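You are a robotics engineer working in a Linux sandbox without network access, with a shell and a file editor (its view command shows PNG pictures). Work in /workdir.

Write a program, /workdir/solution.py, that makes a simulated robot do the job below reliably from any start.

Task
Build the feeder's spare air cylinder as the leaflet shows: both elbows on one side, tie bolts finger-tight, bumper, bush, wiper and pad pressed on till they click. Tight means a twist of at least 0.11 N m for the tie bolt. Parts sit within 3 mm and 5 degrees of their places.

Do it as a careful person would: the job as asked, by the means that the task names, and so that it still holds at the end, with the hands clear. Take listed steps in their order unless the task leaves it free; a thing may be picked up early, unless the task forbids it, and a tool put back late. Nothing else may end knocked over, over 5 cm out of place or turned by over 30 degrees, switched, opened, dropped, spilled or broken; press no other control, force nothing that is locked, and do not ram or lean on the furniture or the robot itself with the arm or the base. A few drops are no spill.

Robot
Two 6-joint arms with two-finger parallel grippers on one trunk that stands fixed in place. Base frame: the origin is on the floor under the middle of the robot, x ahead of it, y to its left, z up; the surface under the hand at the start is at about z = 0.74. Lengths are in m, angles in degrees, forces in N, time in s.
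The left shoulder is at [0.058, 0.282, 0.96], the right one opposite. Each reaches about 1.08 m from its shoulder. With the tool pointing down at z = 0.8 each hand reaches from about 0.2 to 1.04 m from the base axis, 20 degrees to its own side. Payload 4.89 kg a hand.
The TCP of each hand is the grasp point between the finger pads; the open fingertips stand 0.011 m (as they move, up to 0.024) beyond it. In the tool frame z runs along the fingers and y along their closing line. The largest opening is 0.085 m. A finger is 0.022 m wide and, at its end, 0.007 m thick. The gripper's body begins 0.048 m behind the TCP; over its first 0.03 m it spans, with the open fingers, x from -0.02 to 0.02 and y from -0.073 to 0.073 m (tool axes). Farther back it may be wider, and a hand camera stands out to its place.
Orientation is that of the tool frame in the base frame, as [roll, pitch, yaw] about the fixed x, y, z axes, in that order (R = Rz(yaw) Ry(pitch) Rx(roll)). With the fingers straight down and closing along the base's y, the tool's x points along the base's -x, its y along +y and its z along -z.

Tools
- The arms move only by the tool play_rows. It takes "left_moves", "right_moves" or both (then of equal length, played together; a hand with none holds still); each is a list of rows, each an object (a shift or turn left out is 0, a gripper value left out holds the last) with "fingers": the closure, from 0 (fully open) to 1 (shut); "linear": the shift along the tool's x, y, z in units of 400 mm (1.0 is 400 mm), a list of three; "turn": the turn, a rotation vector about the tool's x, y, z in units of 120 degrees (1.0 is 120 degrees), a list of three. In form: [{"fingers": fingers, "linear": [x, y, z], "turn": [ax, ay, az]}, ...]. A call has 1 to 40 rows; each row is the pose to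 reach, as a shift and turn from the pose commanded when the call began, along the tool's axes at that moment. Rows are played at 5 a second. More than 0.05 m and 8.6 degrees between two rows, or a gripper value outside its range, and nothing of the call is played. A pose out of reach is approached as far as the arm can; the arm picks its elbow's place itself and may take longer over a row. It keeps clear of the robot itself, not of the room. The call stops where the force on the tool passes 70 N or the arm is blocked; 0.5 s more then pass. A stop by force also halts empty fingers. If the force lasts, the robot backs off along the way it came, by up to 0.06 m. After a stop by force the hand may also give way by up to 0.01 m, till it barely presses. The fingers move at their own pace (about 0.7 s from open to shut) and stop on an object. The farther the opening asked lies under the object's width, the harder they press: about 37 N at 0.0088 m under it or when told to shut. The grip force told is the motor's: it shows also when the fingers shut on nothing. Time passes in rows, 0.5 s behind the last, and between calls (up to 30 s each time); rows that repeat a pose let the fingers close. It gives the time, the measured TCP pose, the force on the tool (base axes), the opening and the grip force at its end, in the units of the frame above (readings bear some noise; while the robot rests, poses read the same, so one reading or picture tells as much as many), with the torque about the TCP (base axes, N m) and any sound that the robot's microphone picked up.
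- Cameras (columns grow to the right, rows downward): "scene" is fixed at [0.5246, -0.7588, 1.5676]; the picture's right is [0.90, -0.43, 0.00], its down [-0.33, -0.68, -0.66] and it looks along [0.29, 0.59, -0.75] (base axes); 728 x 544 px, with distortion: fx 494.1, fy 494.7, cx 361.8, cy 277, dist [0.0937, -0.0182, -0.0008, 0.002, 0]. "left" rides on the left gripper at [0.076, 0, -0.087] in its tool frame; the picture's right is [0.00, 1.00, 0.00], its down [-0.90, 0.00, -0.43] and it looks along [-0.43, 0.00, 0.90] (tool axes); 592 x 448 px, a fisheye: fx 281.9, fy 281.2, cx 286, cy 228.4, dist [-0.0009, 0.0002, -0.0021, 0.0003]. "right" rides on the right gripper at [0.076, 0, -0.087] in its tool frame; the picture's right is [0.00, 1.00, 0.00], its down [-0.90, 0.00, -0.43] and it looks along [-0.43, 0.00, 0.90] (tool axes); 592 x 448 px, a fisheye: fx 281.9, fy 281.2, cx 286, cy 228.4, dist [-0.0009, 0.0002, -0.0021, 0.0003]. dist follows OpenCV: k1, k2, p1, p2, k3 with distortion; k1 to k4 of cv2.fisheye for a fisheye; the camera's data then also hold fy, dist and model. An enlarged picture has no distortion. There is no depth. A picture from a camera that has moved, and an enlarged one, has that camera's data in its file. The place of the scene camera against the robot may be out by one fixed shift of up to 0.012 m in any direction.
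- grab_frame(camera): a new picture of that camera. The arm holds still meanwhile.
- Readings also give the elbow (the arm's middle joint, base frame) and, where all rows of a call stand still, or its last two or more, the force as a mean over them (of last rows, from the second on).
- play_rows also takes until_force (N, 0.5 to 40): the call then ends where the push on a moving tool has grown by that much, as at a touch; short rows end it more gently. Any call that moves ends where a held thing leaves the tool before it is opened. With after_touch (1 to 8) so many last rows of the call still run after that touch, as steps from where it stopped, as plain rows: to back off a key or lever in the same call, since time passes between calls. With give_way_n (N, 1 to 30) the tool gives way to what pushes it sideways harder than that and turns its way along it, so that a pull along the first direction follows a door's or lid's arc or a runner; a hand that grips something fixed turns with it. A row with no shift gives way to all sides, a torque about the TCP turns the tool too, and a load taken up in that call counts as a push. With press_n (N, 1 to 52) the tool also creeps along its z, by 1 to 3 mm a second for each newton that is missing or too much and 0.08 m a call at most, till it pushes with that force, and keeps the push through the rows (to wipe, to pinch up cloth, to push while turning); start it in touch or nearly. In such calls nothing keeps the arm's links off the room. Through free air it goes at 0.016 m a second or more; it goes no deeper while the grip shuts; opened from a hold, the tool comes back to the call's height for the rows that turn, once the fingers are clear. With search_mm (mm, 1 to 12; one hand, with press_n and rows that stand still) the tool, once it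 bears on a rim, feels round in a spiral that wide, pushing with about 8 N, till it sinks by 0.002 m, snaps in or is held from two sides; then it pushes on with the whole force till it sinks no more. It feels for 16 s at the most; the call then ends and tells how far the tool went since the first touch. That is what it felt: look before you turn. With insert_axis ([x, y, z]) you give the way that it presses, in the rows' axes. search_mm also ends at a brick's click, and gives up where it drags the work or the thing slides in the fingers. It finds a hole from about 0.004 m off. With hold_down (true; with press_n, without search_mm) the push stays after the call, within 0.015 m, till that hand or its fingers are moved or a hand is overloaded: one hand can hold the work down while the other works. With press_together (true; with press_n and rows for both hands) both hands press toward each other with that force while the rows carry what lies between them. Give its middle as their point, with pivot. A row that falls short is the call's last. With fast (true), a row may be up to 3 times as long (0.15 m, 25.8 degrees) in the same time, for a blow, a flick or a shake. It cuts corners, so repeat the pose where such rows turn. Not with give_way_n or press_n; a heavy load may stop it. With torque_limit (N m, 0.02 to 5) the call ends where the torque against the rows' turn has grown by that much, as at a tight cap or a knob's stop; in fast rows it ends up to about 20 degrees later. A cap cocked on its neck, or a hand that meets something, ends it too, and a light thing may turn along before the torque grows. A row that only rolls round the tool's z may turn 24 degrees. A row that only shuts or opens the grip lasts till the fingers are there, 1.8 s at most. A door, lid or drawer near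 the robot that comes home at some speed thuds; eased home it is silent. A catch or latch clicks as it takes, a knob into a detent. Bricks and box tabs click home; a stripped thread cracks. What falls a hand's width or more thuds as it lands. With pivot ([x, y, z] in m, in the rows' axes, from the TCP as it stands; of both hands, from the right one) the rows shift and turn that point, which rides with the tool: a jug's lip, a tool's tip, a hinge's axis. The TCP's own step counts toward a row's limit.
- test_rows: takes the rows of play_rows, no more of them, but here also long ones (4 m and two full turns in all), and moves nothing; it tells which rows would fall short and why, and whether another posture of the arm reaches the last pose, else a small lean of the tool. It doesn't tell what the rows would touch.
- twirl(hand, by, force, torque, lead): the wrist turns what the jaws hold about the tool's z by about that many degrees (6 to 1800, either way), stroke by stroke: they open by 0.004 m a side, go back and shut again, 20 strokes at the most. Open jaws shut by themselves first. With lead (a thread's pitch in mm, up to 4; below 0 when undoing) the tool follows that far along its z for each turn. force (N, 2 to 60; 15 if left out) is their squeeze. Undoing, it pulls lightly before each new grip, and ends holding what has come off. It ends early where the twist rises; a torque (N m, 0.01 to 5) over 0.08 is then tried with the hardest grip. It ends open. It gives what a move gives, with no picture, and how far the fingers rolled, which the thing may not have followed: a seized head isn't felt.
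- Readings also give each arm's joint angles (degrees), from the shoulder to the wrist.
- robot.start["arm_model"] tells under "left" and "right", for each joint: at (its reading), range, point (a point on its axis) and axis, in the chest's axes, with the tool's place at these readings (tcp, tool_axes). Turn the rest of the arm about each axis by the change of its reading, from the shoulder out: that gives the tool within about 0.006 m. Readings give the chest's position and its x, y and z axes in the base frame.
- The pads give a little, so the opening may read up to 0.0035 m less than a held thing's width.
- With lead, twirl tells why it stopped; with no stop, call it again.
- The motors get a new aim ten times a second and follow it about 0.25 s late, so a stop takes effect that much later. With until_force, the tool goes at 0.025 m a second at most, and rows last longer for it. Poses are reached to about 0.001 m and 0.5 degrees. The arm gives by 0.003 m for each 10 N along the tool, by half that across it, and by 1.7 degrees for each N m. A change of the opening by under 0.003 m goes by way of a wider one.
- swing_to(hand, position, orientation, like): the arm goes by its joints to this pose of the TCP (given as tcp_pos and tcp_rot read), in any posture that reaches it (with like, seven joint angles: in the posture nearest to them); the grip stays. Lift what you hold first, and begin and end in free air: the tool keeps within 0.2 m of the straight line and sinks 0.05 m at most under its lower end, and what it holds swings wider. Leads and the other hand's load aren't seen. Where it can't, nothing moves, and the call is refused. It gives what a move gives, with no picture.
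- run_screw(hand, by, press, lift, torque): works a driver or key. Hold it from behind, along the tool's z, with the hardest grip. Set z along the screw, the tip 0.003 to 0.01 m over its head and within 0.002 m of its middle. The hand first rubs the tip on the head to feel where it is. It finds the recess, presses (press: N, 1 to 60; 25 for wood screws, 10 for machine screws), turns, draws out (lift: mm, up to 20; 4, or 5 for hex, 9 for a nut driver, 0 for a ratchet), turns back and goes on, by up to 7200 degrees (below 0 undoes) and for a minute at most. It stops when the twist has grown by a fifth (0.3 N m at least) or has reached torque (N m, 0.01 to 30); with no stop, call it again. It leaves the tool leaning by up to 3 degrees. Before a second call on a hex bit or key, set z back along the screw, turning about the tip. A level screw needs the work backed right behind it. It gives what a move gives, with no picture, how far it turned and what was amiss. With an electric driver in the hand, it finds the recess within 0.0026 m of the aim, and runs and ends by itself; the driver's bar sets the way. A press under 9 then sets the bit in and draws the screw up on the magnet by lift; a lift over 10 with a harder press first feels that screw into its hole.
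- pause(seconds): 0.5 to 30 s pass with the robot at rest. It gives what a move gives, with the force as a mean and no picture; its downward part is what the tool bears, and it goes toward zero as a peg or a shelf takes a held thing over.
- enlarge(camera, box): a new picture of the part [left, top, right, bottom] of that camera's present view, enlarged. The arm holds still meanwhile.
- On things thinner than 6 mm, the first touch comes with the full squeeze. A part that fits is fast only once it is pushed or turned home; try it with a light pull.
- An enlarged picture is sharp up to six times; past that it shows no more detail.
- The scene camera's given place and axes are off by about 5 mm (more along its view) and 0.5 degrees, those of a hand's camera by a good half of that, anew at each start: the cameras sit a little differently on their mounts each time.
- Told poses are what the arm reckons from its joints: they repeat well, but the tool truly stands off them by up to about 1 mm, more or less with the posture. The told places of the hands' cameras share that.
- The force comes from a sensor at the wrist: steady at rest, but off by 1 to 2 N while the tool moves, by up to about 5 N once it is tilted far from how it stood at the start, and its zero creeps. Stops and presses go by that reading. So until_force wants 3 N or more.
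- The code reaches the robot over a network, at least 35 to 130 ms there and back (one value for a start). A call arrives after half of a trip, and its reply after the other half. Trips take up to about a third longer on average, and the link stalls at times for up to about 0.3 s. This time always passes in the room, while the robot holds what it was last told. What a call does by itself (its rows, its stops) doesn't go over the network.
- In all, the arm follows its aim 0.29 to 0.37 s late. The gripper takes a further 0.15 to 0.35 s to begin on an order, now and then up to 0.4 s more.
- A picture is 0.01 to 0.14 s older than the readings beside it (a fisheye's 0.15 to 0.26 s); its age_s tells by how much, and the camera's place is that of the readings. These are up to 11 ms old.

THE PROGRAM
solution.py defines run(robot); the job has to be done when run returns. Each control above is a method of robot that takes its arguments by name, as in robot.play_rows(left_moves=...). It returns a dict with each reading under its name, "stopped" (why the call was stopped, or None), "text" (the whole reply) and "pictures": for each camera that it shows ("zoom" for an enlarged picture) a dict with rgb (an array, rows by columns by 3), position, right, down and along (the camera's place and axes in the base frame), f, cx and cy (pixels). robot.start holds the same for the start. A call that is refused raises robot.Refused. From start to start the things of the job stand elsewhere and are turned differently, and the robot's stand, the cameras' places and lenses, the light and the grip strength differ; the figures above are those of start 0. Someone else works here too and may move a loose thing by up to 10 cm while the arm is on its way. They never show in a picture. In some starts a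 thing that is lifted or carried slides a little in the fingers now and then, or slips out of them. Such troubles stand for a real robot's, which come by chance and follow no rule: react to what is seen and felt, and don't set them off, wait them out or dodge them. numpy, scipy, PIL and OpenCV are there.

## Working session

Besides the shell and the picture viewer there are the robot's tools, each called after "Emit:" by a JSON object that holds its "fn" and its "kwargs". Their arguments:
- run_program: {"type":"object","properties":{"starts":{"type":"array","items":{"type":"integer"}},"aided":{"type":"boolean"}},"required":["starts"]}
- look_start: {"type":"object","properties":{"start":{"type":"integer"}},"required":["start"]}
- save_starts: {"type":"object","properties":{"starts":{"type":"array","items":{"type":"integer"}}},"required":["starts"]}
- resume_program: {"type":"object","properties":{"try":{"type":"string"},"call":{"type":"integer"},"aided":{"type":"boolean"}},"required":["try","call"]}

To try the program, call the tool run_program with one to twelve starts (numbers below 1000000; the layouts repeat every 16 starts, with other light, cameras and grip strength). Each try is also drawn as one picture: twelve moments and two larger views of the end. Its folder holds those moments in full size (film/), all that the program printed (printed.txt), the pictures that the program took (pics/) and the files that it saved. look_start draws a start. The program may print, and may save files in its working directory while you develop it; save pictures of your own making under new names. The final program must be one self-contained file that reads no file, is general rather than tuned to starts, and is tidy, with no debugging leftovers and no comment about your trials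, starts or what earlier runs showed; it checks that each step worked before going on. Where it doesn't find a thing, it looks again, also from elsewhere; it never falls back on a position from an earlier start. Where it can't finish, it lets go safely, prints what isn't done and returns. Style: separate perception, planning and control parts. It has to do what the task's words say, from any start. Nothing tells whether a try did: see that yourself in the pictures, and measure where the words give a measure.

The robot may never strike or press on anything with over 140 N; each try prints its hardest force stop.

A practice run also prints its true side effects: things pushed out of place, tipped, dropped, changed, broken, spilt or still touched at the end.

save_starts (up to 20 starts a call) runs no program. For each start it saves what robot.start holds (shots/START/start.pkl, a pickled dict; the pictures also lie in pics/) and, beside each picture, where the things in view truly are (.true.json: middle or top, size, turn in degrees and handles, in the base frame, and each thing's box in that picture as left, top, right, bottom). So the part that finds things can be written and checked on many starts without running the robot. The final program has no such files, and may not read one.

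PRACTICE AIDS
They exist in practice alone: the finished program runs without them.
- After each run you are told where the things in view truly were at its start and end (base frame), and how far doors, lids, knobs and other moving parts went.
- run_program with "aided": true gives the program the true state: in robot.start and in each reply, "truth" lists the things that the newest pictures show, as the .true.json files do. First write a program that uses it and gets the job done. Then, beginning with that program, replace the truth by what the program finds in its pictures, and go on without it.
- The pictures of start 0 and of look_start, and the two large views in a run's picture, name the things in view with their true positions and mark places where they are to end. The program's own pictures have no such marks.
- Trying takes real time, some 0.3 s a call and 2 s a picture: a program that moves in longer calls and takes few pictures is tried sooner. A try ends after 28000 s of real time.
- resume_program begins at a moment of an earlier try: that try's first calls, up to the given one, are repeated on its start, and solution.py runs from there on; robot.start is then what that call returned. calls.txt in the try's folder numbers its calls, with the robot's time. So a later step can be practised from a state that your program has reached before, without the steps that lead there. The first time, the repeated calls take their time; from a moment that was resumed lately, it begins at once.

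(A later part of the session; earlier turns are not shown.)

```bash
cd /workdir && cat dev/a_model.py dev/b_shape.py
```

```text
"""Builds the spare air cylinder on its fixture, step by step as the leaflet shows.

Parts: geometry (shapes of things and of the robot), perception, planning, control, job.
Lengths are in metres and angles in degrees unless a name or a table says otherwise.
"""
from dataclasses import dataclass, replace

import cv2
import numpy as np
from scipy.spatial import cKDTree
from scipy.spatial.transform import Rotation

# ======================================================================================
# Geometry
# ======================================================================================

MM = 0.001
UP = np.array([0.0, 0.0, 1.0])
TOOL_DOWN = np.diag([-1.0, 1.0, -1.0])
HANDS = ("left", "right")
BENCH_HEIGHT = 0.74
FULL_OPENING = 0.085
CAMERA_PLACE = np.array([0.076, 0.0, -0.087])
CAMERA_LOOK = np.array([-0.43, 0.0, 0.903])


def unit(v):
    return v / (np.linalg.norm(v, axis=-1, keepdims=True) + 1e-12)


def about_z(angle):
    c, s = np.cos(np.radians(angle)), np.sin(np.radians(angle))
    return np.array([[c, -s, 0.0], [s, c, 0.0], [0.0, 0.0, 1.0]])


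def angle_between(a, b):
    return float(np.degrees(np.arccos(np.clip(unit(a) @ unit(b), -1, 1))))


def wrapped(angle, period=360.0):
    return (angle + period / 2) % period - period / 2


@dataclass(frozen=True)
class Frame:
    """A place and an orientation."""
    p: np.ndarray
    R: np.ndarray

    def __matmul__(self, other):
        return Frame(self.p + self.R @ other.p, self.R @ other.R)

    def inverse(self):
        return Frame(-self.R.T @ self.p, self.R.T)

    def to_world(self, points):
        return points @ self.R.T + self.p

    def to_local(self, points):
        return (points - self.p) @ self.R

    def shifted(self, shift):
        return Frame(self.p + shift, self.R)

    def nudged(self, step):
        """Shifted by step[:3] and turned by step[3:] (radians), along its own axes."""
        return self @ Frame(np.asarray(step[:3]), Rotation.from_rotvec(step[3:]).as_matrix())

    def swung(self, pivot, axis, angle):
        turn = Rotation.from_rotvec(np.radians(angle) * axis).as_matrix()
        return Frame(pivot + turn @ (self.p - pivot), turn @ self.R)

    @property
    def axis(self):
        return self.R[:, 2]

    @property
    def lean(self):
        return angle_between(self.axis, UP)

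    @property
    def heading(self):
        return float(np.degrees(np.arctan2(self.R[1, 0], self.R[0, 0])))


def upright(place, heading=0.0):
    return Frame(np.array(place, float), about_z(heading))


def downhill(frame):
    """A leaning frame, turned about its own axis so that its x points down the slope."""
    return frame @ upright([0, 0, 0], np.degrees(np.arctan2(-frame.R[2, 1], -frame.R[2, 0])))


def tool_turn(yaw, tilt, roll=0.0):
    """Fingers down, then tilted to point towards the heading yaw, with the camera underneath."""
    return Rotation.from_euler("ZYX", [yaw, -tilt, roll], degrees=True).as_matrix() @ TOOL_DOWN


def tool_angles(R):
    return Rotation.from_matrix(R @ TOOL_DOWN).as_euler("ZYX", degrees=True) * [1, -1, 1]


def in_boxes(points, boxes):
    inside = np.zeros(points.shape[:-1], bool)
    for box in boxes:
        inside |= ((points > box[:, 0]) & (points < box[:, 1])).all(-1)
    return inside


def box_surface(box, spacing):
    ticks = [np.linspace(low, high, int((high - low) / spacing) + 2) for low, high in box]
    grid = np.stack(np.meshgrid(*ticks), -1).reshape(-1, 3)
    return grid[~in_boxes(grid, [box + np.array([1e-6, -1e-6])])]


class Shape:
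    """A thing as a turned profile (r, z; anticlockwise) and boxes, given in mm.

    Its origin is the middle of its foot. The first box is its main block, holes (x, y, z, r) are
    circles on faces that look up, and marks (r, z) are lines round its wall.
    """

    def __init__(self, profile, boxes=(), holes=(), marks=()):
        self.profile = np.array(profile, float) * MM
        self.boxes = np.array(boxes, float).reshape(-1, 3, 2) * MM
        self.radius, self.height = self.profile.max(0)
        self.section = np.zeros((int(self.height / 1e-4) + 3, int(self.radius / 1e-4) + 3), np.uint8)
        cv2.fillPoly(self.section, [np.round(self.profile / 1e-4).astype(np.int32)], 1)
        self.section = cv2.erode(self.section, np.ones((3, 3), np.uint8))
        sides = list(zip(self.profile, np.roll(self.profile, -1, axis=0)))
        self.walls = [(a[0], a[1], b[1]) for a, b in sides if a[0] == b[0] and b[1] - a[1] > 2 * MM]
        edges = list(self._rims()) + list(self._box_edges()) + list(self._holes(holes)) + list(self._marks(marks))
        self.edges = [np.vstack(column) for column in zip(*edges)]
        skin = [self._circle(r, z, int(r / (0.6 * MM)) + 1)[0] for a, b in sides
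                for r, z in np.linspace(a, b, int(np.linalg.norm(b - a) / (5 * MM)) + 1, endpoint=False)
                if np.linalg.norm(b - a) > 1.5 * MM]
        self.skin = np.vstack(skin + [box_surface(box, 6 * MM) for box in self.boxes])
        self.span = np.hypot(self.skin[:, 0], self.skin[:, 1]).max()

    @staticmethod
    def _circle(r, z, count):
        a = np.linspace(0, 2 * np.pi, count, endpoint=False)
        outward = np.c_[np.cos(a), np.sin(a), 0 * a]
        return r * outward + z * UP, outward

    def _rims(self):
        """Edges as (points, tangents, normals of the face on one side, normals of the other)."""
        normals = unit(np.roll(self.profile, -1, axis=0) - self.profile)[:, ::-1] * [1, -1]
        for (r, z), before, after in zip(self.profile, np.roll(normals, 1, axis=0), normals):
            if r > 0:
                points, out = self._circle(r, z, int(14 + 2 * r / MM))
                yield points, np.cross(UP, out), before[0] * out + before[1] * UP, after[0] * out + after[1] * UP

    def _holes(self, holes):
        for x, y, z, r in np.array(holes, float).reshape(-1, 4) * MM:
            points, out = self._circle(r, z, 24)
            yield points + [x, y, 0], np.cross(UP, out), 0 * out + UP, 0 * out - UP

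    def _marks(self, marks):
        for r, z in np.array(marks, float).reshape(-1, 2) * MM:
            points, out = self._circle(r, z, 60)
            yield points, np.cross(UP, out), out, 0 * out

    def _box_edges(self):
        for (_, half_x), (_, half_y), (low, high) in self.boxes[:1]:
            half = np.array([half_x, half_y, 0])
            for side in range(4):
                out, along, _ = about_z(90 * side).T
                run = np.linspace(-0.94, 0.94, 24)[:, None] * half * along
                rise = np.linspace(low + 2 * MM, high - 2 * MM, 8)[:, None] * UP
                for points, *directions in ((half * out + run + high * UP, along, out, UP),
                                            (half * out + run + low * UP, along, out, -UP),
                                            (half * (out + along) + rise, UP, out, along)):
                    yield (points, *(0 * points + d for d in directions))

    def contains(self, points):
        r = np.round(np.hypot(points[..., 0], points[..., 1]) / 1e-4).astype(int)
        z = np.round(points[..., 2] / 1e-4).astype(int)
        rows, columns = self.section.shape
        inside = (z >= 0) & (self.section[np.clip(z, 0, rows - 1), np.minimum(r, columns - 1)] > 0)
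        return inside | in_boxes(points, self.boxes)

    def outline(self, eye):
        """Points and tangents of the edges that face eye, and which of them are contours."""
        points, tangents, first, second = self.edges
        facing = [((eye - points) * normals).sum(1) > 0 for normals in (first, second)]
        shown = facing[0] | facing[1]
        found = [(points[shown], tangents[shown], (facing[0] ^ facing[1])[shown])]
        away, bearing = np.hypot(eye[0], eye[1]), np.arctan2(eye[1], eye[0])
        for r, low, high in self.walls:
            if away > 1.5 * r:
                z = np.linspace(low + 0.5 * MM, high - 0.5 * MM, int(np.clip((high - low) / MM, 4, 70)))
                for a in (bearing - np.arccos(r / away), bearing + np.arccos(r / away)):
                    line = np.c_[r * np.cos(a) + 0 * z, r * np.sin(a) + 0 * z, z]
                    found.append((line, 0 * line + UP, np.ones(len(z), bool)))
        return [np.concatenate(column) for column in zip(*found)]


def ring_shape(inner, outer, height, lead=1.0, edge=0.4):
    return Shape([(inner + lead, 0), (outer - edge, 0), (outer, edge), (outer, height - edge),
                  (outer - edge, height), (inner + lead, height), (inner, height - lead), (inner, lead)])


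def block_shape(length, width, height):
    return Shape([(0, 0), (2, 0), (2, 2), (0, 2)], [(-length / 2, length / 2, -width / 2, width / 2, 0, height)])


@dataclass(frozen=True)
class Face:
    """The level face by which a thing is known from above: a ring, or a rectangle; in mm."""
    colour: str
    height: float
    inner: float = 0
    outer: float = np.inf
    sides: tuple = (np.inf, np.inf)

    @property
    def size(self):
        return min(self.outer, np.hypot(*self.sides) / 2)

    @property
    def headings(self):
        if np.isfinite(self.outer):
            return [0.0]
        return np.arange(0, 90 if self.sides[0] == self.sides[1] else 180, np.degrees(6 / self.size))

    def covers(self, x, y):
        r = np.hypot(x, y)
        return (r >= self.inner) & (r <= self.outer) & (abs(x) <= self.sides[0] / 2) & (abs(y) <= self.sides[1] / 2)

    def points(self):
        x, y = np.mgrid[-self.size:self.size:25j, -self.size:self.size:25j]
        return np.dstack([x, y, 0 * x + self.height])[self.covers(x, y)] * MM


@dataclass(frozen=True, eq=False)
class Thing:
    name: str
    shape: Shape
    face: Face
    foot: float        # height of its foot over the bench where it is laid out; all heights in mm


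@dataclass(frozen=True, eq=False)
class Part(Thing):
    width: float       # across the place where it is gripped
    grip: float        # height of the fingers' lowest point over its foot
    tilts: tuple       # tilts of the hand that keep it clear of the rod, best first
    seat: float        # height of its foot over the bench when fitted
    entry: float       # height over the seat at which it first meets the assembly
    clicks: bool = False


BOLT_PLACES = [(24, 24), (-24, -24), (24, -24), (-24, 24)]

FIXTURE = Thing("fixture", Shape(
    [(0, 40), (24.6, 40), (24.6, 49), (23.6, 50), (17.5, 50), (16.5, 49), (16.5, 47), (0, 47)],
    boxes=[(-33, 33, -33, 33, 12, 40), (-55, 55, -76, 76, 0, 12), (-18, 18, -49, 49, 12, 26),
           (-62, -33, -6, 6, 21, 33), (-47, -37, -26, 0, 22, 32)],
    holes=[(x, y, 40, 4.0) for x, y in BOLT_PLACES]), Face("slate", 12, 52, sides=(110, 152)), 0)
PEG_BOARD = Thing("peg board", block_shape(280, 72, 12), Face("wood", 12, sides=(280, 72)), 0)
HOLDER = Thing("bolt holder", block_shape(180, 56, 50), Face("wood", 50, sides=(180, 56)), 0)
STAND = Thing("piston stand", block_shape(72, 72, 16), Face("wood", 16, 7, sides=(72, 72)), 0)
RACKS = (PEG_BOARD, HOLDER, STAND)
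HOLDER_HOLES = (-67.5, -22.5, 22.5, 67.5)

ANY_TILT, SLANTED = (0, 15, 25, 35, 5, -3, -8), (45, 41, 49)

SEAL = Part("green seal", ring_shape(25.1, 29.5, 5, 0.8), Face("green", 5, 25.1, 29.5), 18, 6.8, 0, (7, -7), 40, 12)
CUSHION = Part("black cushion", ring_shape(6, 16, 12), Face("black", 12, 0, 16), 0, 32, 4, ANY_TILT, 47, 3)
ROD = Part("piston rod", Shape(
    [(0, 0), (4.6, 0), (5.6, 1), (5.6, 9), (23.5, 9), (24.5, 10), (24.5, 13.8), (24.5, 20.4), (24.5, 24), (23.5, 25),
     (12, 25), (12, 32), (11, 33), (8, 33), (8, 185), (6, 187), (0, 187)]),
    Face("grey", 25, 12, 24.5), 0, 16, 158, (25, 15, 35, 0, 45), 50, 9)
RING = Part("brown sensing ring", ring_shape(12.5, 22, 8), Face("brown", 8, 13, 22), 18, 44, 1, SLANTED, 75, 162)
BUMPER = Part("orange bumper", ring_shape(8.4, 20, 8), Face("orange", 8, 9, 20), 18, 40, 1, SLANTED, 83, 154, True)
TUBE = Part("white stop tube", ring_shape(8.5, 13.5, 22), Face("grey", 22, 9, 13.5), 0, 27, 3, SLANTED, 91, 146)
BARREL = Part("barrel", ring_shape(25, 28.5, 110, 1.2), Face("grey", 110, 25, 28.5), 0, 57, 76, SLANTED, 45, 192)
CAP = Part("front cap", Shape(
    [(12.4, 0), (23.6, 0), (24.6, 1), (24.6, 6), (16, 7), (16, 30), (16, 41.6), (15.6, 42), (12.4, 42), (11.4, 41),
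     (11.4, 1)],
    boxes=[(-33, 33, -33, 33, 6, 30), (-62, -33, -6, 6, 12, 24), (-47, -37, -26, 0, 13, 23)],
    holes=[(x, y, 30, 3.8) for x, y in BOLT_PLACES]),
    Face("grey", 30, 12, sides=(66, 66)), 0, 66, 9, (45, 41, 49, 37), 149, 88)
BOLT_SHAPE = Shape([(0, 0), (2.95, 0), (2.95, 144), (7.5, 144), (7.5, 170), (2.7, 170), (2.7, 166), (0, 166)],
                   marks=[(2.95, 0), (2.95, 15.5)])
BOLTS = [Part(f"tie bolt {k + 1}", BOLT_SHAPE, Face("black", 170, 0, 7.5), 6, 15, 153, (0, 15, 25, 35, 45), 39, 140)
         for k in range(4)]
BUSH = Part("flanged bush", Shape(
    [(9.3, 0), (10.4, 0), (11, 0.6), (11, 20), (14.5, 20), (14.5, 28.5), (14, 29), (9.3, 29), (8.4, 28), (8.4, 1)]),
    Face("brass", 29, 9, 14.5), 0, 29, 21.5, ANY_TILT, 171, 66, True)
WIPER = Part("blue wiper", ring_shape(8.3, 14.5, 8), Face("blue", 8, 9, 14.5), 18, 29, 2.2, ANY_TILT, 200, 37, True)
PAD = Part("red pusher pad", Shape(
    [(9.4, 0), (13, 0), (13, 10.5), (20, 10.5), (20, 20), (18, 22), (0, 22), (0, 10), (8.4, 10), (8.4, 1)]),
    Face("red", 22, 0, 19), 0, 40, 9, ANY_TILT, 227, 10, True)

LEAFLET_ORDER = [SEAL, CUSHION, ROD, RING, BUMPER, TUBE, BARREL, CAP, *BOLTS, BUSH, WIPER, PAD]


def fingertip(opening):
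    """How far the fingertips stand beyond the TCP."""
    return np.sqrt(0.0572 ** 2 - (opening / 2 - 0.0055) ** 2) - 0.0329


class Gripper:
    """The fingers and their links at one opening, as boxes in the tool frame."""

    def __init__(self, opening, margin=0.0):
        w, tip = opening / 2, fingertip(opening)
        finger = np.array([[(-0.011, 0.011), (w, w + 0.0075), (tip - 0.038, tip)],
                           [(-0.011, 0.011), (w + 0.007, w + 0.014), (tip - 0.042, tip - 0.006)],
                           [(-0.0195, 0.0195), (w, w + 0.032), (tip - 0.058, tip - 0.039)],
                           [(-0.0195, 0.0195), (0.5 * w + 0.005, 0.061 + 0.3 * w), (-0.055, tip - 0.058)],
                           [(-0.0195, 0.0195), (-0.001, 0.065 + 0.2 * w), (-0.1, -0.048)]])
        other = finger.copy()
        other[:, 1] = -finger[:, 1, ::-1]
        self.boxes = np.vstack([finger, other]) + np.array([-margin, margin])

    def contains(self, points):
        return in_boxes(points, self.boxes)


class Bench:
    """The map: what is known of the bench and of the things on it."""

    WALL_GAP = 0.018

    def __init__(self, height):
        self.height = height
        self.edges = np.array([(0.3, 1.2), (-0.6, 0.6)])
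        self.clutter = np.zeros((0, 3))
        self.places = {}
        self.fitted = []

    @property
    def fixture(self):
        return self.places[FIXTURE]

    @property
    def wall(self):
        return self.edges[1, 1] + self.WALL_GAP

    def loose(self):
        return [thing for thing in self.places if thing is not FIXTURE and thing not in self.fitted]

    def bodies(self, *without):
        return [(thing.shape, frame) for thing, frame in self.places.items() if thing not in without]

    def points(self, *without):
        return np.vstack([self.clutter] + [frame.to_world(shape.skin) for shape, frame in self.bodies(*without)])

    def seat(self, part):
        x, y = BOLT_PLACES[BOLTS.index(part)] if part in BOLTS else (0, 0)
        return self.fixture @ upright(np.array([x, y, part.seat]) * MM)

    def threaded(self, part, frame):
        """Whether the part, at that frame, is on the assembly."""
        x, y, z = self.seat(part).to_local(frame.p) / MM
        return np.hypot(x, y) < 8 and -5 < z < part.entry + 2 and frame.lean < 20

    def seated(self, part, frame):
        return np.linalg.norm(self.seat(part).p - frame.p) < 3 * MM and frame.lean < 4.5

    def on_peg(self, frame):
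        return frame.lean < 4 and abs(frame.p[2] - self.height - SEAL.foot * MM) < 3 * MM
```

```bash
cd /workdir && cat dev/d_fit.py dev/d2_eyes.py
```

```text
# ======================================================================================
# Perception
# ======================================================================================

class Camera:
    """The lens of a picture, put at a frame whose axes are right, down and along."""

    def __init__(self, picture, frame):
        self.frame = frame
        self.focal = np.array([picture["f"], picture.get("fy", picture["f"])], float)
        self.centre = np.array([picture["cx"], picture["cy"]], float)
        self.model, self.dist = picture.get("model"), picture.get("dist")
        self.size = np.array(np.shape(picture["rgb"])[1::-1])

    def project(self, points):
        local = self.frame.to_local(points)
        if self.model == "fisheye":
            r = np.linalg.norm(local[..., :2], axis=-1, keepdims=True) + 1e-12
            t = np.arctan2(r, local[..., 2:])
            flat = local[..., :2] / r * t * np.polyval(np.r_[self.dist[::-1], 1], t * t)
        else:
            flat = local[..., :2] / np.maximum(local[..., 2:], 1e-4)
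            if self.dist is not None:
                k1, k2, p1, p2, k3 = self.dist
                r2 = np.minimum((flat ** 2).sum(-1, keepdims=True), 2.0)
                skew = np.array([p2, p1])
                flat = flat * (1 + r2 * (k1 + r2 * (k2 + r2 * k3)) + 2 * (flat @ skew)[..., None]) + r2 * skew
        return self.centre + self.focal * flat

    def within(self, pixels, border=4):
        inside = ((pixels > border) & (pixels < self.size - 1 - border)).all(-1)
        if self.model == "fisheye":
            inside &= np.linalg.norm(pixels - self.centre, axis=-1) < 0.98 * self.focal[0]
        return inside


def told_frame(picture):
    axes = np.array([picture["right"], picture["down"], picture["along"]], float).T
    return Frame(np.array(picture["position"], float), Rotation.from_matrix(axes).as_matrix())


# Ranges of redness, blueness and lightness: logarithms, taken against the teal of the bench.
COLOURS = {
    "teal": ((-0.14, 0.14), (-0.08, 0.1), (-0.75, 0.7)),
    "slate": ((0.09, 0.4), (-0.1, 0.1), (-1.5, 0.1)),
    "grey": ((0.15, 0.43), (-0.04, 0.12), (-0.4, 1.5)),
    "black": ((0.13, 0.43), (-0.08, 0.12), (-3.0, -0.3)),
    "green": ((-0.4, 0.26), (-0.6, -0.14), (-1.0, 0.5)),
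    "brown": ((0.45, 0.74), (-0.27, -0.02), (-1.3, -0.05)),
    "orange": ((0.3, 0.95), (-1.6, -0.33), (-0.5, 1.0)),
    "blue": ((-0.6, 0.32), (0.15, 1.0), (-1.0, 0.5)),
    "red": ((0.62, 1.8), (-0.12, 0.14), (-1.2, 0.3)),
    "brass": ((0.0, 0.48), (-0.45, -0.04), (-0.6, 1.5)),
    "wood": ((0.3, 0.62), (-0.45, -0.09), (-0.5, 0.8)),
}


def likeness(hues, colour):
    """How well hues match a colour, from 0 to 1."""
    low, high = np.array(COLOURS[colour], np.float32).T
    margins = np.minimum(hues - low, high - hues) / np.array([0.06, 0.05, 0.15], np.float32)
    return np.clip(0.5 + np.minimum(np.minimum(margins[..., 0], margins[..., 1]), margins[..., 2]), 0, 1)


def edge_field(tones, floor):
    """The direction of edges as a doubled angle (cosine, sine), fading out where they are faint."""
    gx, gy = (cv2.Sobel(tones, cv2.CV_32F, *order, scale=1 / 8) for order in ((1, 0), (0, 1)))
    xx, yy, xy = ((a * b) @ np.ones(3, np.float32) for a, b in ((gx, gx), (gy, gy), (gx, gy)))
    return np.dstack([xx - yy, 2 * xy]) / (np.sqrt(xx + yy) + np.float32(floor))[..., None] ** 2


class View(Camera):
    """A picture from a hand, with its camera and the gripper (shape, frame) that hides some of it."""

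    def __init__(self, picture, hand, frame, gripper):
        super().__init__(picture, frame)
        self.hand = hand
        self.rgb = np.asarray(picture["rgb"], np.float32)
        self.tones = cv2.GaussianBlur(np.sqrt(self.rgb + 12) * 22, (0, 0), 0.9)
        self.gripper = gripper
        self.hues = None

    def bench_colour(self, height):
        x, y = np.mgrid[0.45:1.0:0.02, -0.55:0.55:0.02]
        points = np.dstack([x, y, 0 * x + height]).reshape(-1, 3)
        points = points[unit(self.frame.p - points)[:, 2] > 0.65]
        return np.median(self.sample(self.rgb, self.project(points[self.sees(points)])), axis=0)

    def balance(self, teal):
        red, green, blue = cv2.split(np.log((cv2.GaussianBlur(self.rgb, (0, 0), 0.5) + 10) / (teal + 10)))
        self.hues = np.dstack([red - green, blue - green, green])

    def colour_share(self, points, colour, others=()):
        """The share of the points that show that colour; None if most of them are out of sight."""
        seen = self.sees(points, others)
        if seen.mean() < 0.3:
            return None
        return float(likeness(self.sample(self.hues, self.project(points[seen])), colour).mean())

    def elbow_contrast(self, thing, frame):
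        """How much the bright stem of the thing's elbow stands out where that frame puts it."""
        (tip, _), _, heights = thing.shape.boxes[-2]
        y, x = np.mgrid[-0.01:0.01:21j, tip:tip + 0.011:6j]
        points = frame.to_world(np.dstack([x, y, 0 * x + heights.mean()]))
        if not self.sees(points[10]).all():
            return 0.0
        paleness = self.sample(self.hues, self.project(points)).mean(1) @ [2, 0, 1]
        return float((paleness[6:15] - np.maximum(paleness[:9], paleness[12:])).max())

    def sample(self, image, pixels):
        flat = np.clip(pixels, -10, 5000).reshape(len(pixels), -1, 2).astype(np.float32)
        values = cv2.remap(image, flat, None, cv2.INTER_LINEAR, borderMode=cv2.BORDER_REPLICATE)
        return values.reshape(pixels.shape[:-1] + image.shape[2:])

    def pixels_per_metre(self, point):
        return self.focal[0] / np.linalg.norm(point - self.frame.p)

    def sees(self, points, bodies=()):
        """Which points lie in the picture with none of the bodies (shape, frame) in front."""
        seen = self.within(self.project(points))
        steps = np.r_[np.arange(0.5, 4, 0.7), np.arange(4, 30, 1.5), np.arange(30, 260, 3.0)] * MM
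        towards = self.frame.p - points[seen]
        far = np.linalg.norm(towards, axis=1, keepdims=True) - 0.02
        rays = points[seen, None] + unit(towards)[:, None] * np.minimum(steps, far)[..., None]
        clear = np.ones(len(rays), bool)
        for shape, frame in [*bodies, self.gripper]:
            clear[clear] = ~shape.contains(frame.to_local(rays[clear])).any(1)
        seen[seen] = clear
        return seen


class Outline:
    """The edges of one thing that one view should show."""

    def __init__(self, view, shape, frame, others=()):
        self.view = view
        points, tangents, contour = shape.outline(frame.to_local(view.frame.p))
        seen = view.sees(frame.to_world(points), [(shape, frame)] + list(others))
        self.points, self.tangents, self.contour = points[seen], tangents[seen], contour[seen]
        self.scale = view.pixels_per_metre(frame.to_world((self.points if seen.any() else points).mean(0)))

    def __len__(self):
        return len(self.points)

    def pixels(self, frame):
        return self.view.project(frame.to_world(self.points))

    def drawn(self, frame):
        pixels = self.pixels(frame)
        along = unit(self.view.project(frame.to_world(self.points + 1e-4 * self.tangents)) - pixels)
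        return pixels, along[:, ::-1] * [1, -1]

    def crossings(self, pixels, normals, reach):
        """Edges of the picture across each point: offsets along the normal and strengths, 0 to 1."""
        steps = np.arange(-np.ceil(reach) - 2, np.ceil(reach) + 2.1, 0.5)
        across = pixels[:, None] + normals[:, None] * steps[None, :, None]
        along = (normals[:, ::-1] * [-1, 1])[:, None]
        lanes = [self.view.sample(self.view.tones, across + k * along) for k in (-2.5, -1, 1, 2.5)]
        tones = np.mean(lanes, axis=0)
        slope = np.linalg.norm(tones[:, 2:] - tones[:, :-2], axis=-1)
        askew = np.linalg.norm(lanes[2] - lanes[1], axis=-1)[:, 2:-2] / 2
        before, here, after = slope[:, :-2], slope[:, 1:-1], slope[:, 2:]
        peak = (here >= before) & (here > after) & (here > 1.6 * askew)
        offsets = steps[2:-2] + 0.25 * (after - before) / np.maximum(2 * here - before - after, 1e-6) * peak
        contrast = np.maximum(here - 1.5, 0)
        return offsets, peak * contrast / (contrast + 3.0)

    def best_shift(self, frame, reach):
        """The shift in the picture, of reach metres at most, that lays the outline on edges."""
        pixels, normals = self.drawn(frame)
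        reach = reach * self.scale
        cell = max(1.0, reach / 40, 0.25 * MM * self.scale)
        field = edge_field(cv2.GaussianBlur(self.view.tones, (0, 0), 0.6 * cell), 3 / np.sqrt(cell))
        doubled = np.c_[normals[:, 0] ** 2 - normals[:, 1] ** 2, 2 * normals[:, 0] * normals[:, 1]]
        doubled *= np.where(self.contour, 1.0, 0.4)[:, None]
        grid = np.arange(-np.ceil(reach / cell), np.ceil(reach / cell) + 1) * cell
        shifts = np.stack(np.meshgrid(grid, grid), -1).reshape(-1, 2)
        shifts = shifts[np.linalg.norm(shifts, axis=1) <= reach + cell]
        score = (self.view.sample(field, shifts[:, None] + pixels) * doubled).sum((1, 2))
        return shifts[np.argmax(score)]

    def matches(self, frame, reach, shift=0.0):
        """For each point: the nearest clear edge within about reach pixels, its normal and strength."""
        pixels, normals = self.drawn(frame)
        offsets, strength = self.crossings(pixels + shift, normals, reach)
        best = np.argmax(strength * np.exp(-(offsets / reach) ** 2 * 2), axis=1)
        rows = np.arange(len(best))
        return pixels + shift + normals * offsets[rows, best, None], normals, strength[rows, best]


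def fit_edges(views, shape, frames_of, spread, reach, others=(), start=None):
    """Finds the values for which frames_of(values), one frame a view, lays the shape on the edges.

    spread tells how far from 0 each value may lie, and reach how far to search in the pictures.
    Gives the values and their support: the share of the outline that ends on an edge.
    """
    spread = np.array(spread, float)
    values = np.zeros(len(spread)) if start is None else np.array(start, float)
    outlines, hits = [], []
    for turn, window in enumerate(np.array([1.0, 1.0, 0.8, 0.6, 0.5, 0.4, 0.3, 0.3, 0.25]) * MM):
        frames = frames_of(values)
        if turn in (0, 1, 4):
            outlines = [Outline(view, shape, frame, others) for view, frame in zip(views, frames)]
        used = [k for k, outline in enumerate(outlines) if outline.contour.sum() >= 12]
        if not used:
            return values, 0.0
        found, widths = [], []
        for k in used:
            width = max(2.0, window * outlines[k].scale)
            shift = outlines[k].best_shift(frames[k], reach) if turn == 0 and reach else 0.0
            found.append(outlines[k].matches(frames[k], 1.5 * width, shift))
            widths.append(np.full(len(outlines[k]), width))
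        targets, normals, strength = (np.concatenate(part) for part in zip(*found))
        widths = np.concatenate(widths)
        contour = np.concatenate([outlines[k].contour for k in used])
        trust = strength * np.where(contour, 1.0, 0.25)

        def misfit(trial):
            placed = frames_of(trial)
            return ((np.vstack([outlines[k].pixels(placed[k]) for k in used]) - targets) * normals).sum(1) / widths

        error = misfit(values)
        slopes = np.array([(misfit(values + 0.01 * step) - error) / 0.01 for step in np.diag(spread)]).T
        change = np.zeros(len(spread))
        for round_ in range(5):
            left = error + slopes @ change
            weight = trust / (1 + (left / 0.4) ** 2) if round_ or turn else trust
            change = np.linalg.solve(slopes.T @ (slopes * weight[:, None]) + np.eye(len(spread)),
                                     -slopes.T @ (weight * error) - values / spread)
        values = values + change * spread
        hits = ((np.abs(error + slopes @ change) < 0.8) & (strength > 0.2))[contour]
    return values, float(np.mean(hits))


# How far a thing may be from a guess: mm along its own axes, then degrees about them.
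STANDING, LEANING, ANYHOW = (4, 4, 0.01, 0.01, 0.01, 4), (4, 4, 0.01, 3, 3, 0.01), (4, 4, 4, 6, 6, 4)
GRIPPED, SEATED = (2, 2, 1, 3, 3, 0.01), (0.5, 0.5, 3, 1, 1, 1)


@dataclass
class Sighting:
    frame: Frame
    support: float


def measure(views, shape, guesses, spread, reach, others=()):
    """The frame near one of the guesses, likeliest first, that fits the views best."""
    spread = np.r_[np.array(spread[:3]) * MM, np.radians(spread[3:])]
    sightings = []
    for guess in guesses:
        step, support = fit_edges(views, shape, lambda values: [guess.nudged(values)] * len(views), spread, reach, others)
        sightings.append(Sighting(guess.nudged(step), support))
        if support > 0.93:
            break
    return max(sightings, key=lambda sighting: sighting.support)


def leanings(frame, angle):
    """The frame, then the same tipped four ways."""
    return [frame] + [frame.swung(frame.p, about_z(heading)[:, 0], angle) for heading in (0, 90, 180, 270)]


class Eyes:
    """Takes pictures with the hand cameras and measures things in them."""

    def __init__(self, robot, bench):
        self.robot, self.bench = robot, bench
        self.mounts = {hand: np.zeros(6) for hand in HANDS}
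        self.teals = {hand: [] for hand in HANDS}

    def _view(self, arm, picture):
        frame = Frame(arm.tool.to_world(CAMERA_PLACE), told_frame(picture).R).nudged(self.mounts[arm.hand])
        view = View(picture, arm.hand, frame, (Gripper(arm.opening, 0.7 * MM), arm.tool))
        if view.model == "fisheye":
            self.teals[arm.hand].append(view.bench_colour(self.bench.height))
        view.balance(np.median(self.teals[arm.hand], axis=0))
        return view

    def wide(self, arm):
        arm.wait()
        return self._view(arm, self.robot.grab_frame(camera=arm.hand)["pictures"][arm.hand])

    def close_up(self, arm, shape, frame, margin, heights=(-1, 1)):
        """An enlarged picture of the shape between two heights, with a margin round it."""
        arm.wait()
        look = unit(CAMERA_LOOK)
        mount = Frame(CAMERA_PLACE, np.array([[0, 1, 0], np.cross(look, [0, 1, 0]), look]).T)
        camera = Camera(self.robot.start["pictures"][arm.hand], arm.tool @ mount.nudged(self.mounts[arm.hand]))
        skin = shape.skin[(shape.skin[:, 2] >= heights[0]) & (shape.skin[:, 2] <= heights[1])]
        points = frame.to_world(skin[::3])[:, None] + margin * np.vstack([np.eye(3), -np.eye(3)])
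        pixels = np.clip(camera.project(points.reshape(-1, 3)), 0, camera.size)
        half = np.clip(np.ptp(pixels, axis=0).max() / 2, camera.size[0] / 12, camera.size[1] / 2)
        middle = np.clip((pixels.min(0) + pixels.max(0)) / 2, half, camera.size - half)
        box = [int(round(edge)) for edge in np.r_[middle - half, middle + half]]
        return self._view(arm, self.robot.enlarge(camera=arm.hand, box=box)["pictures"]["zoom"])

    def calibrate(self, hand, views):
        """Finds how the camera sits on its mount, and the fixture, from views all round the fixture."""
        def fixture(values):
            return self.bench.fixture.nudged(np.r_[values[:3], 0, 0, values[3]])

        def frames_of(values):
            return [view.frame @ view.frame.nudged(values[4:]).inverse() @ fixture(values) for view in views]

        spread = [0.01, 0.01, 0.0002, 0.03] + [0.003] * 3 + [0.003] * 3
        values, support = None, 0.0
        for reach in (0.016, 0.004, 0.001):
            values, support = fit_edges(views, FIXTURE.shape, frames_of, spread, reach, self.bench.bodies(FIXTURE), values)
        self.mounts[hand] = self.mounts[hand] + values[4:]
        return Sighting(fixture(values), support)

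    def missing(self, view):
        """The loose things that the view shows not to be where the map has them."""
        gone = []
        for thing in self.bench.loose():
            frame, others = self.bench.places[thing], self.bench.bodies(thing)
            if unit(view.frame.p - frame.p)[2] > 0.7 and frame.lean < 4:
                own, bare = (view.colour_share(frame.to_world(thing.face.points()), colour, others)
                             for colour in (thing.face.colour, "teal"))
                if own is not None and (own < 0.15 or bare > (0.2 if thing in RACKS else 0.6)):
                    gone.append(thing)
        return gone

    def _doubted(self, view, part, sighting):
        """The sighting, with no support left if the part's colour is not there."""
        points = sighting.frame.to_world(part.face.points())
        share = view.colour_share(points, part.face.colour, self.bench.bodies(part))
        return sighting if share is None or share > 0.1 else Sighting(sighting.frame, 0.0)

    def standing(self, arm, part):
        """Measures a part near where the map has it."""
        frame, others = self.bench.places[part], self.bench.bodies(part)
        view = self.close_up(arm, part.shape, frame, 0.012)
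        foot = min(self.bench.height + np.array([0, part.foot]) * MM, key=lambda z: abs(z - frame.p[2]))
        level = upright(np.r_[frame.to_world(part.face.height * MM * UP)[:2], foot], frame.heading)
        if part in BOLTS:
            best = measure([view], part.shape, [frame, level], LEANING, 0.008, others)
        else:
            best = measure([view], part.shape, [level], STANDING, 0.01, others)
        if best.support < 0.7 or frame.lean > 4:
            free = measure([view], part.shape, leanings(frame, 8), ANYHOW, 0.008, others)
            best = free if free.support > best.support + 0.1 else best
        return self._doubted(view, part, best)

    def in_hand(self, arm):
        """Measures the held part; gives the view of its foot too."""
        part, held, tool = arm.part, arm.held, arm.tool
        views = [self.close_up(arm, part.shape, held, 0.01)]
        if part.grip > 100:
            views.append(self.close_up(arm, part.shape, held, 0.012, (0, 0.026)))
        pivot, step = held.to_world(part.grip * MM * UP), min(5.0, np.degrees(4 / max(part.grip, 1)))
        guesses = [held.swung(pivot, tool.R[:, 1], k * step).shifted(-slide * UP)
                   for slide in (0, 0.006) for k in (0, 1, -1, 2, -2, 3, -3)]
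        best = measure(views, part.shape, guesses, GRIPPED, 0.004, self.bench.bodies())
        sight, rise = best.frame.p - views[0].frame.p, best.frame.p[2] - held.p[2]
        if abs(rise / unit(sight)[2]) < 1.5 * MM:
            best.frame = best.frame.shifted(-sight * rise / sight[2])
        return best, views[-1]

    def bolt_hole(self, arm, view):
        """How far the cap's hole for the held bolt lies beside the bolt's seat."""
        cap, seat = self.bench.seat(CAP), self.bench.seat(arm.part)
        others = self.bench.bodies(CAP) + [(BOLT_SHAPE, arm.held)]
        sighting = measure([view], CAP.shape, [cap], STANDING, 0.003, others)
        return (sighting.frame.to_world(cap.to_local(seat.p)) - seat.p) * [1, 1, 0] * (sighting.support > 0.6)

    def at_seat(self, arm, part):
        """Measures a part that has been let go on the assembly."""
        seat, others = self.bench.seat(part), self.bench.bodies(part)
        view = self.close_up(arm, part.shape, seat, 0.015)
        best = measure([view], part.shape, [seat], SEATED, 0.002, others)
        if best.support < 0.75 or not self.bench.seated(part, best.frame):
            angle = min(10.0, np.degrees(0.005 / part.shape.height))
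            free = measure([view], part.shape, leanings(seat.shifted(0.005 * UP), angle), ANYHOW, 0.008, others)
            best = free if free.support > best.support + 0.1 else best
        return self._doubted(view, part, best)
```

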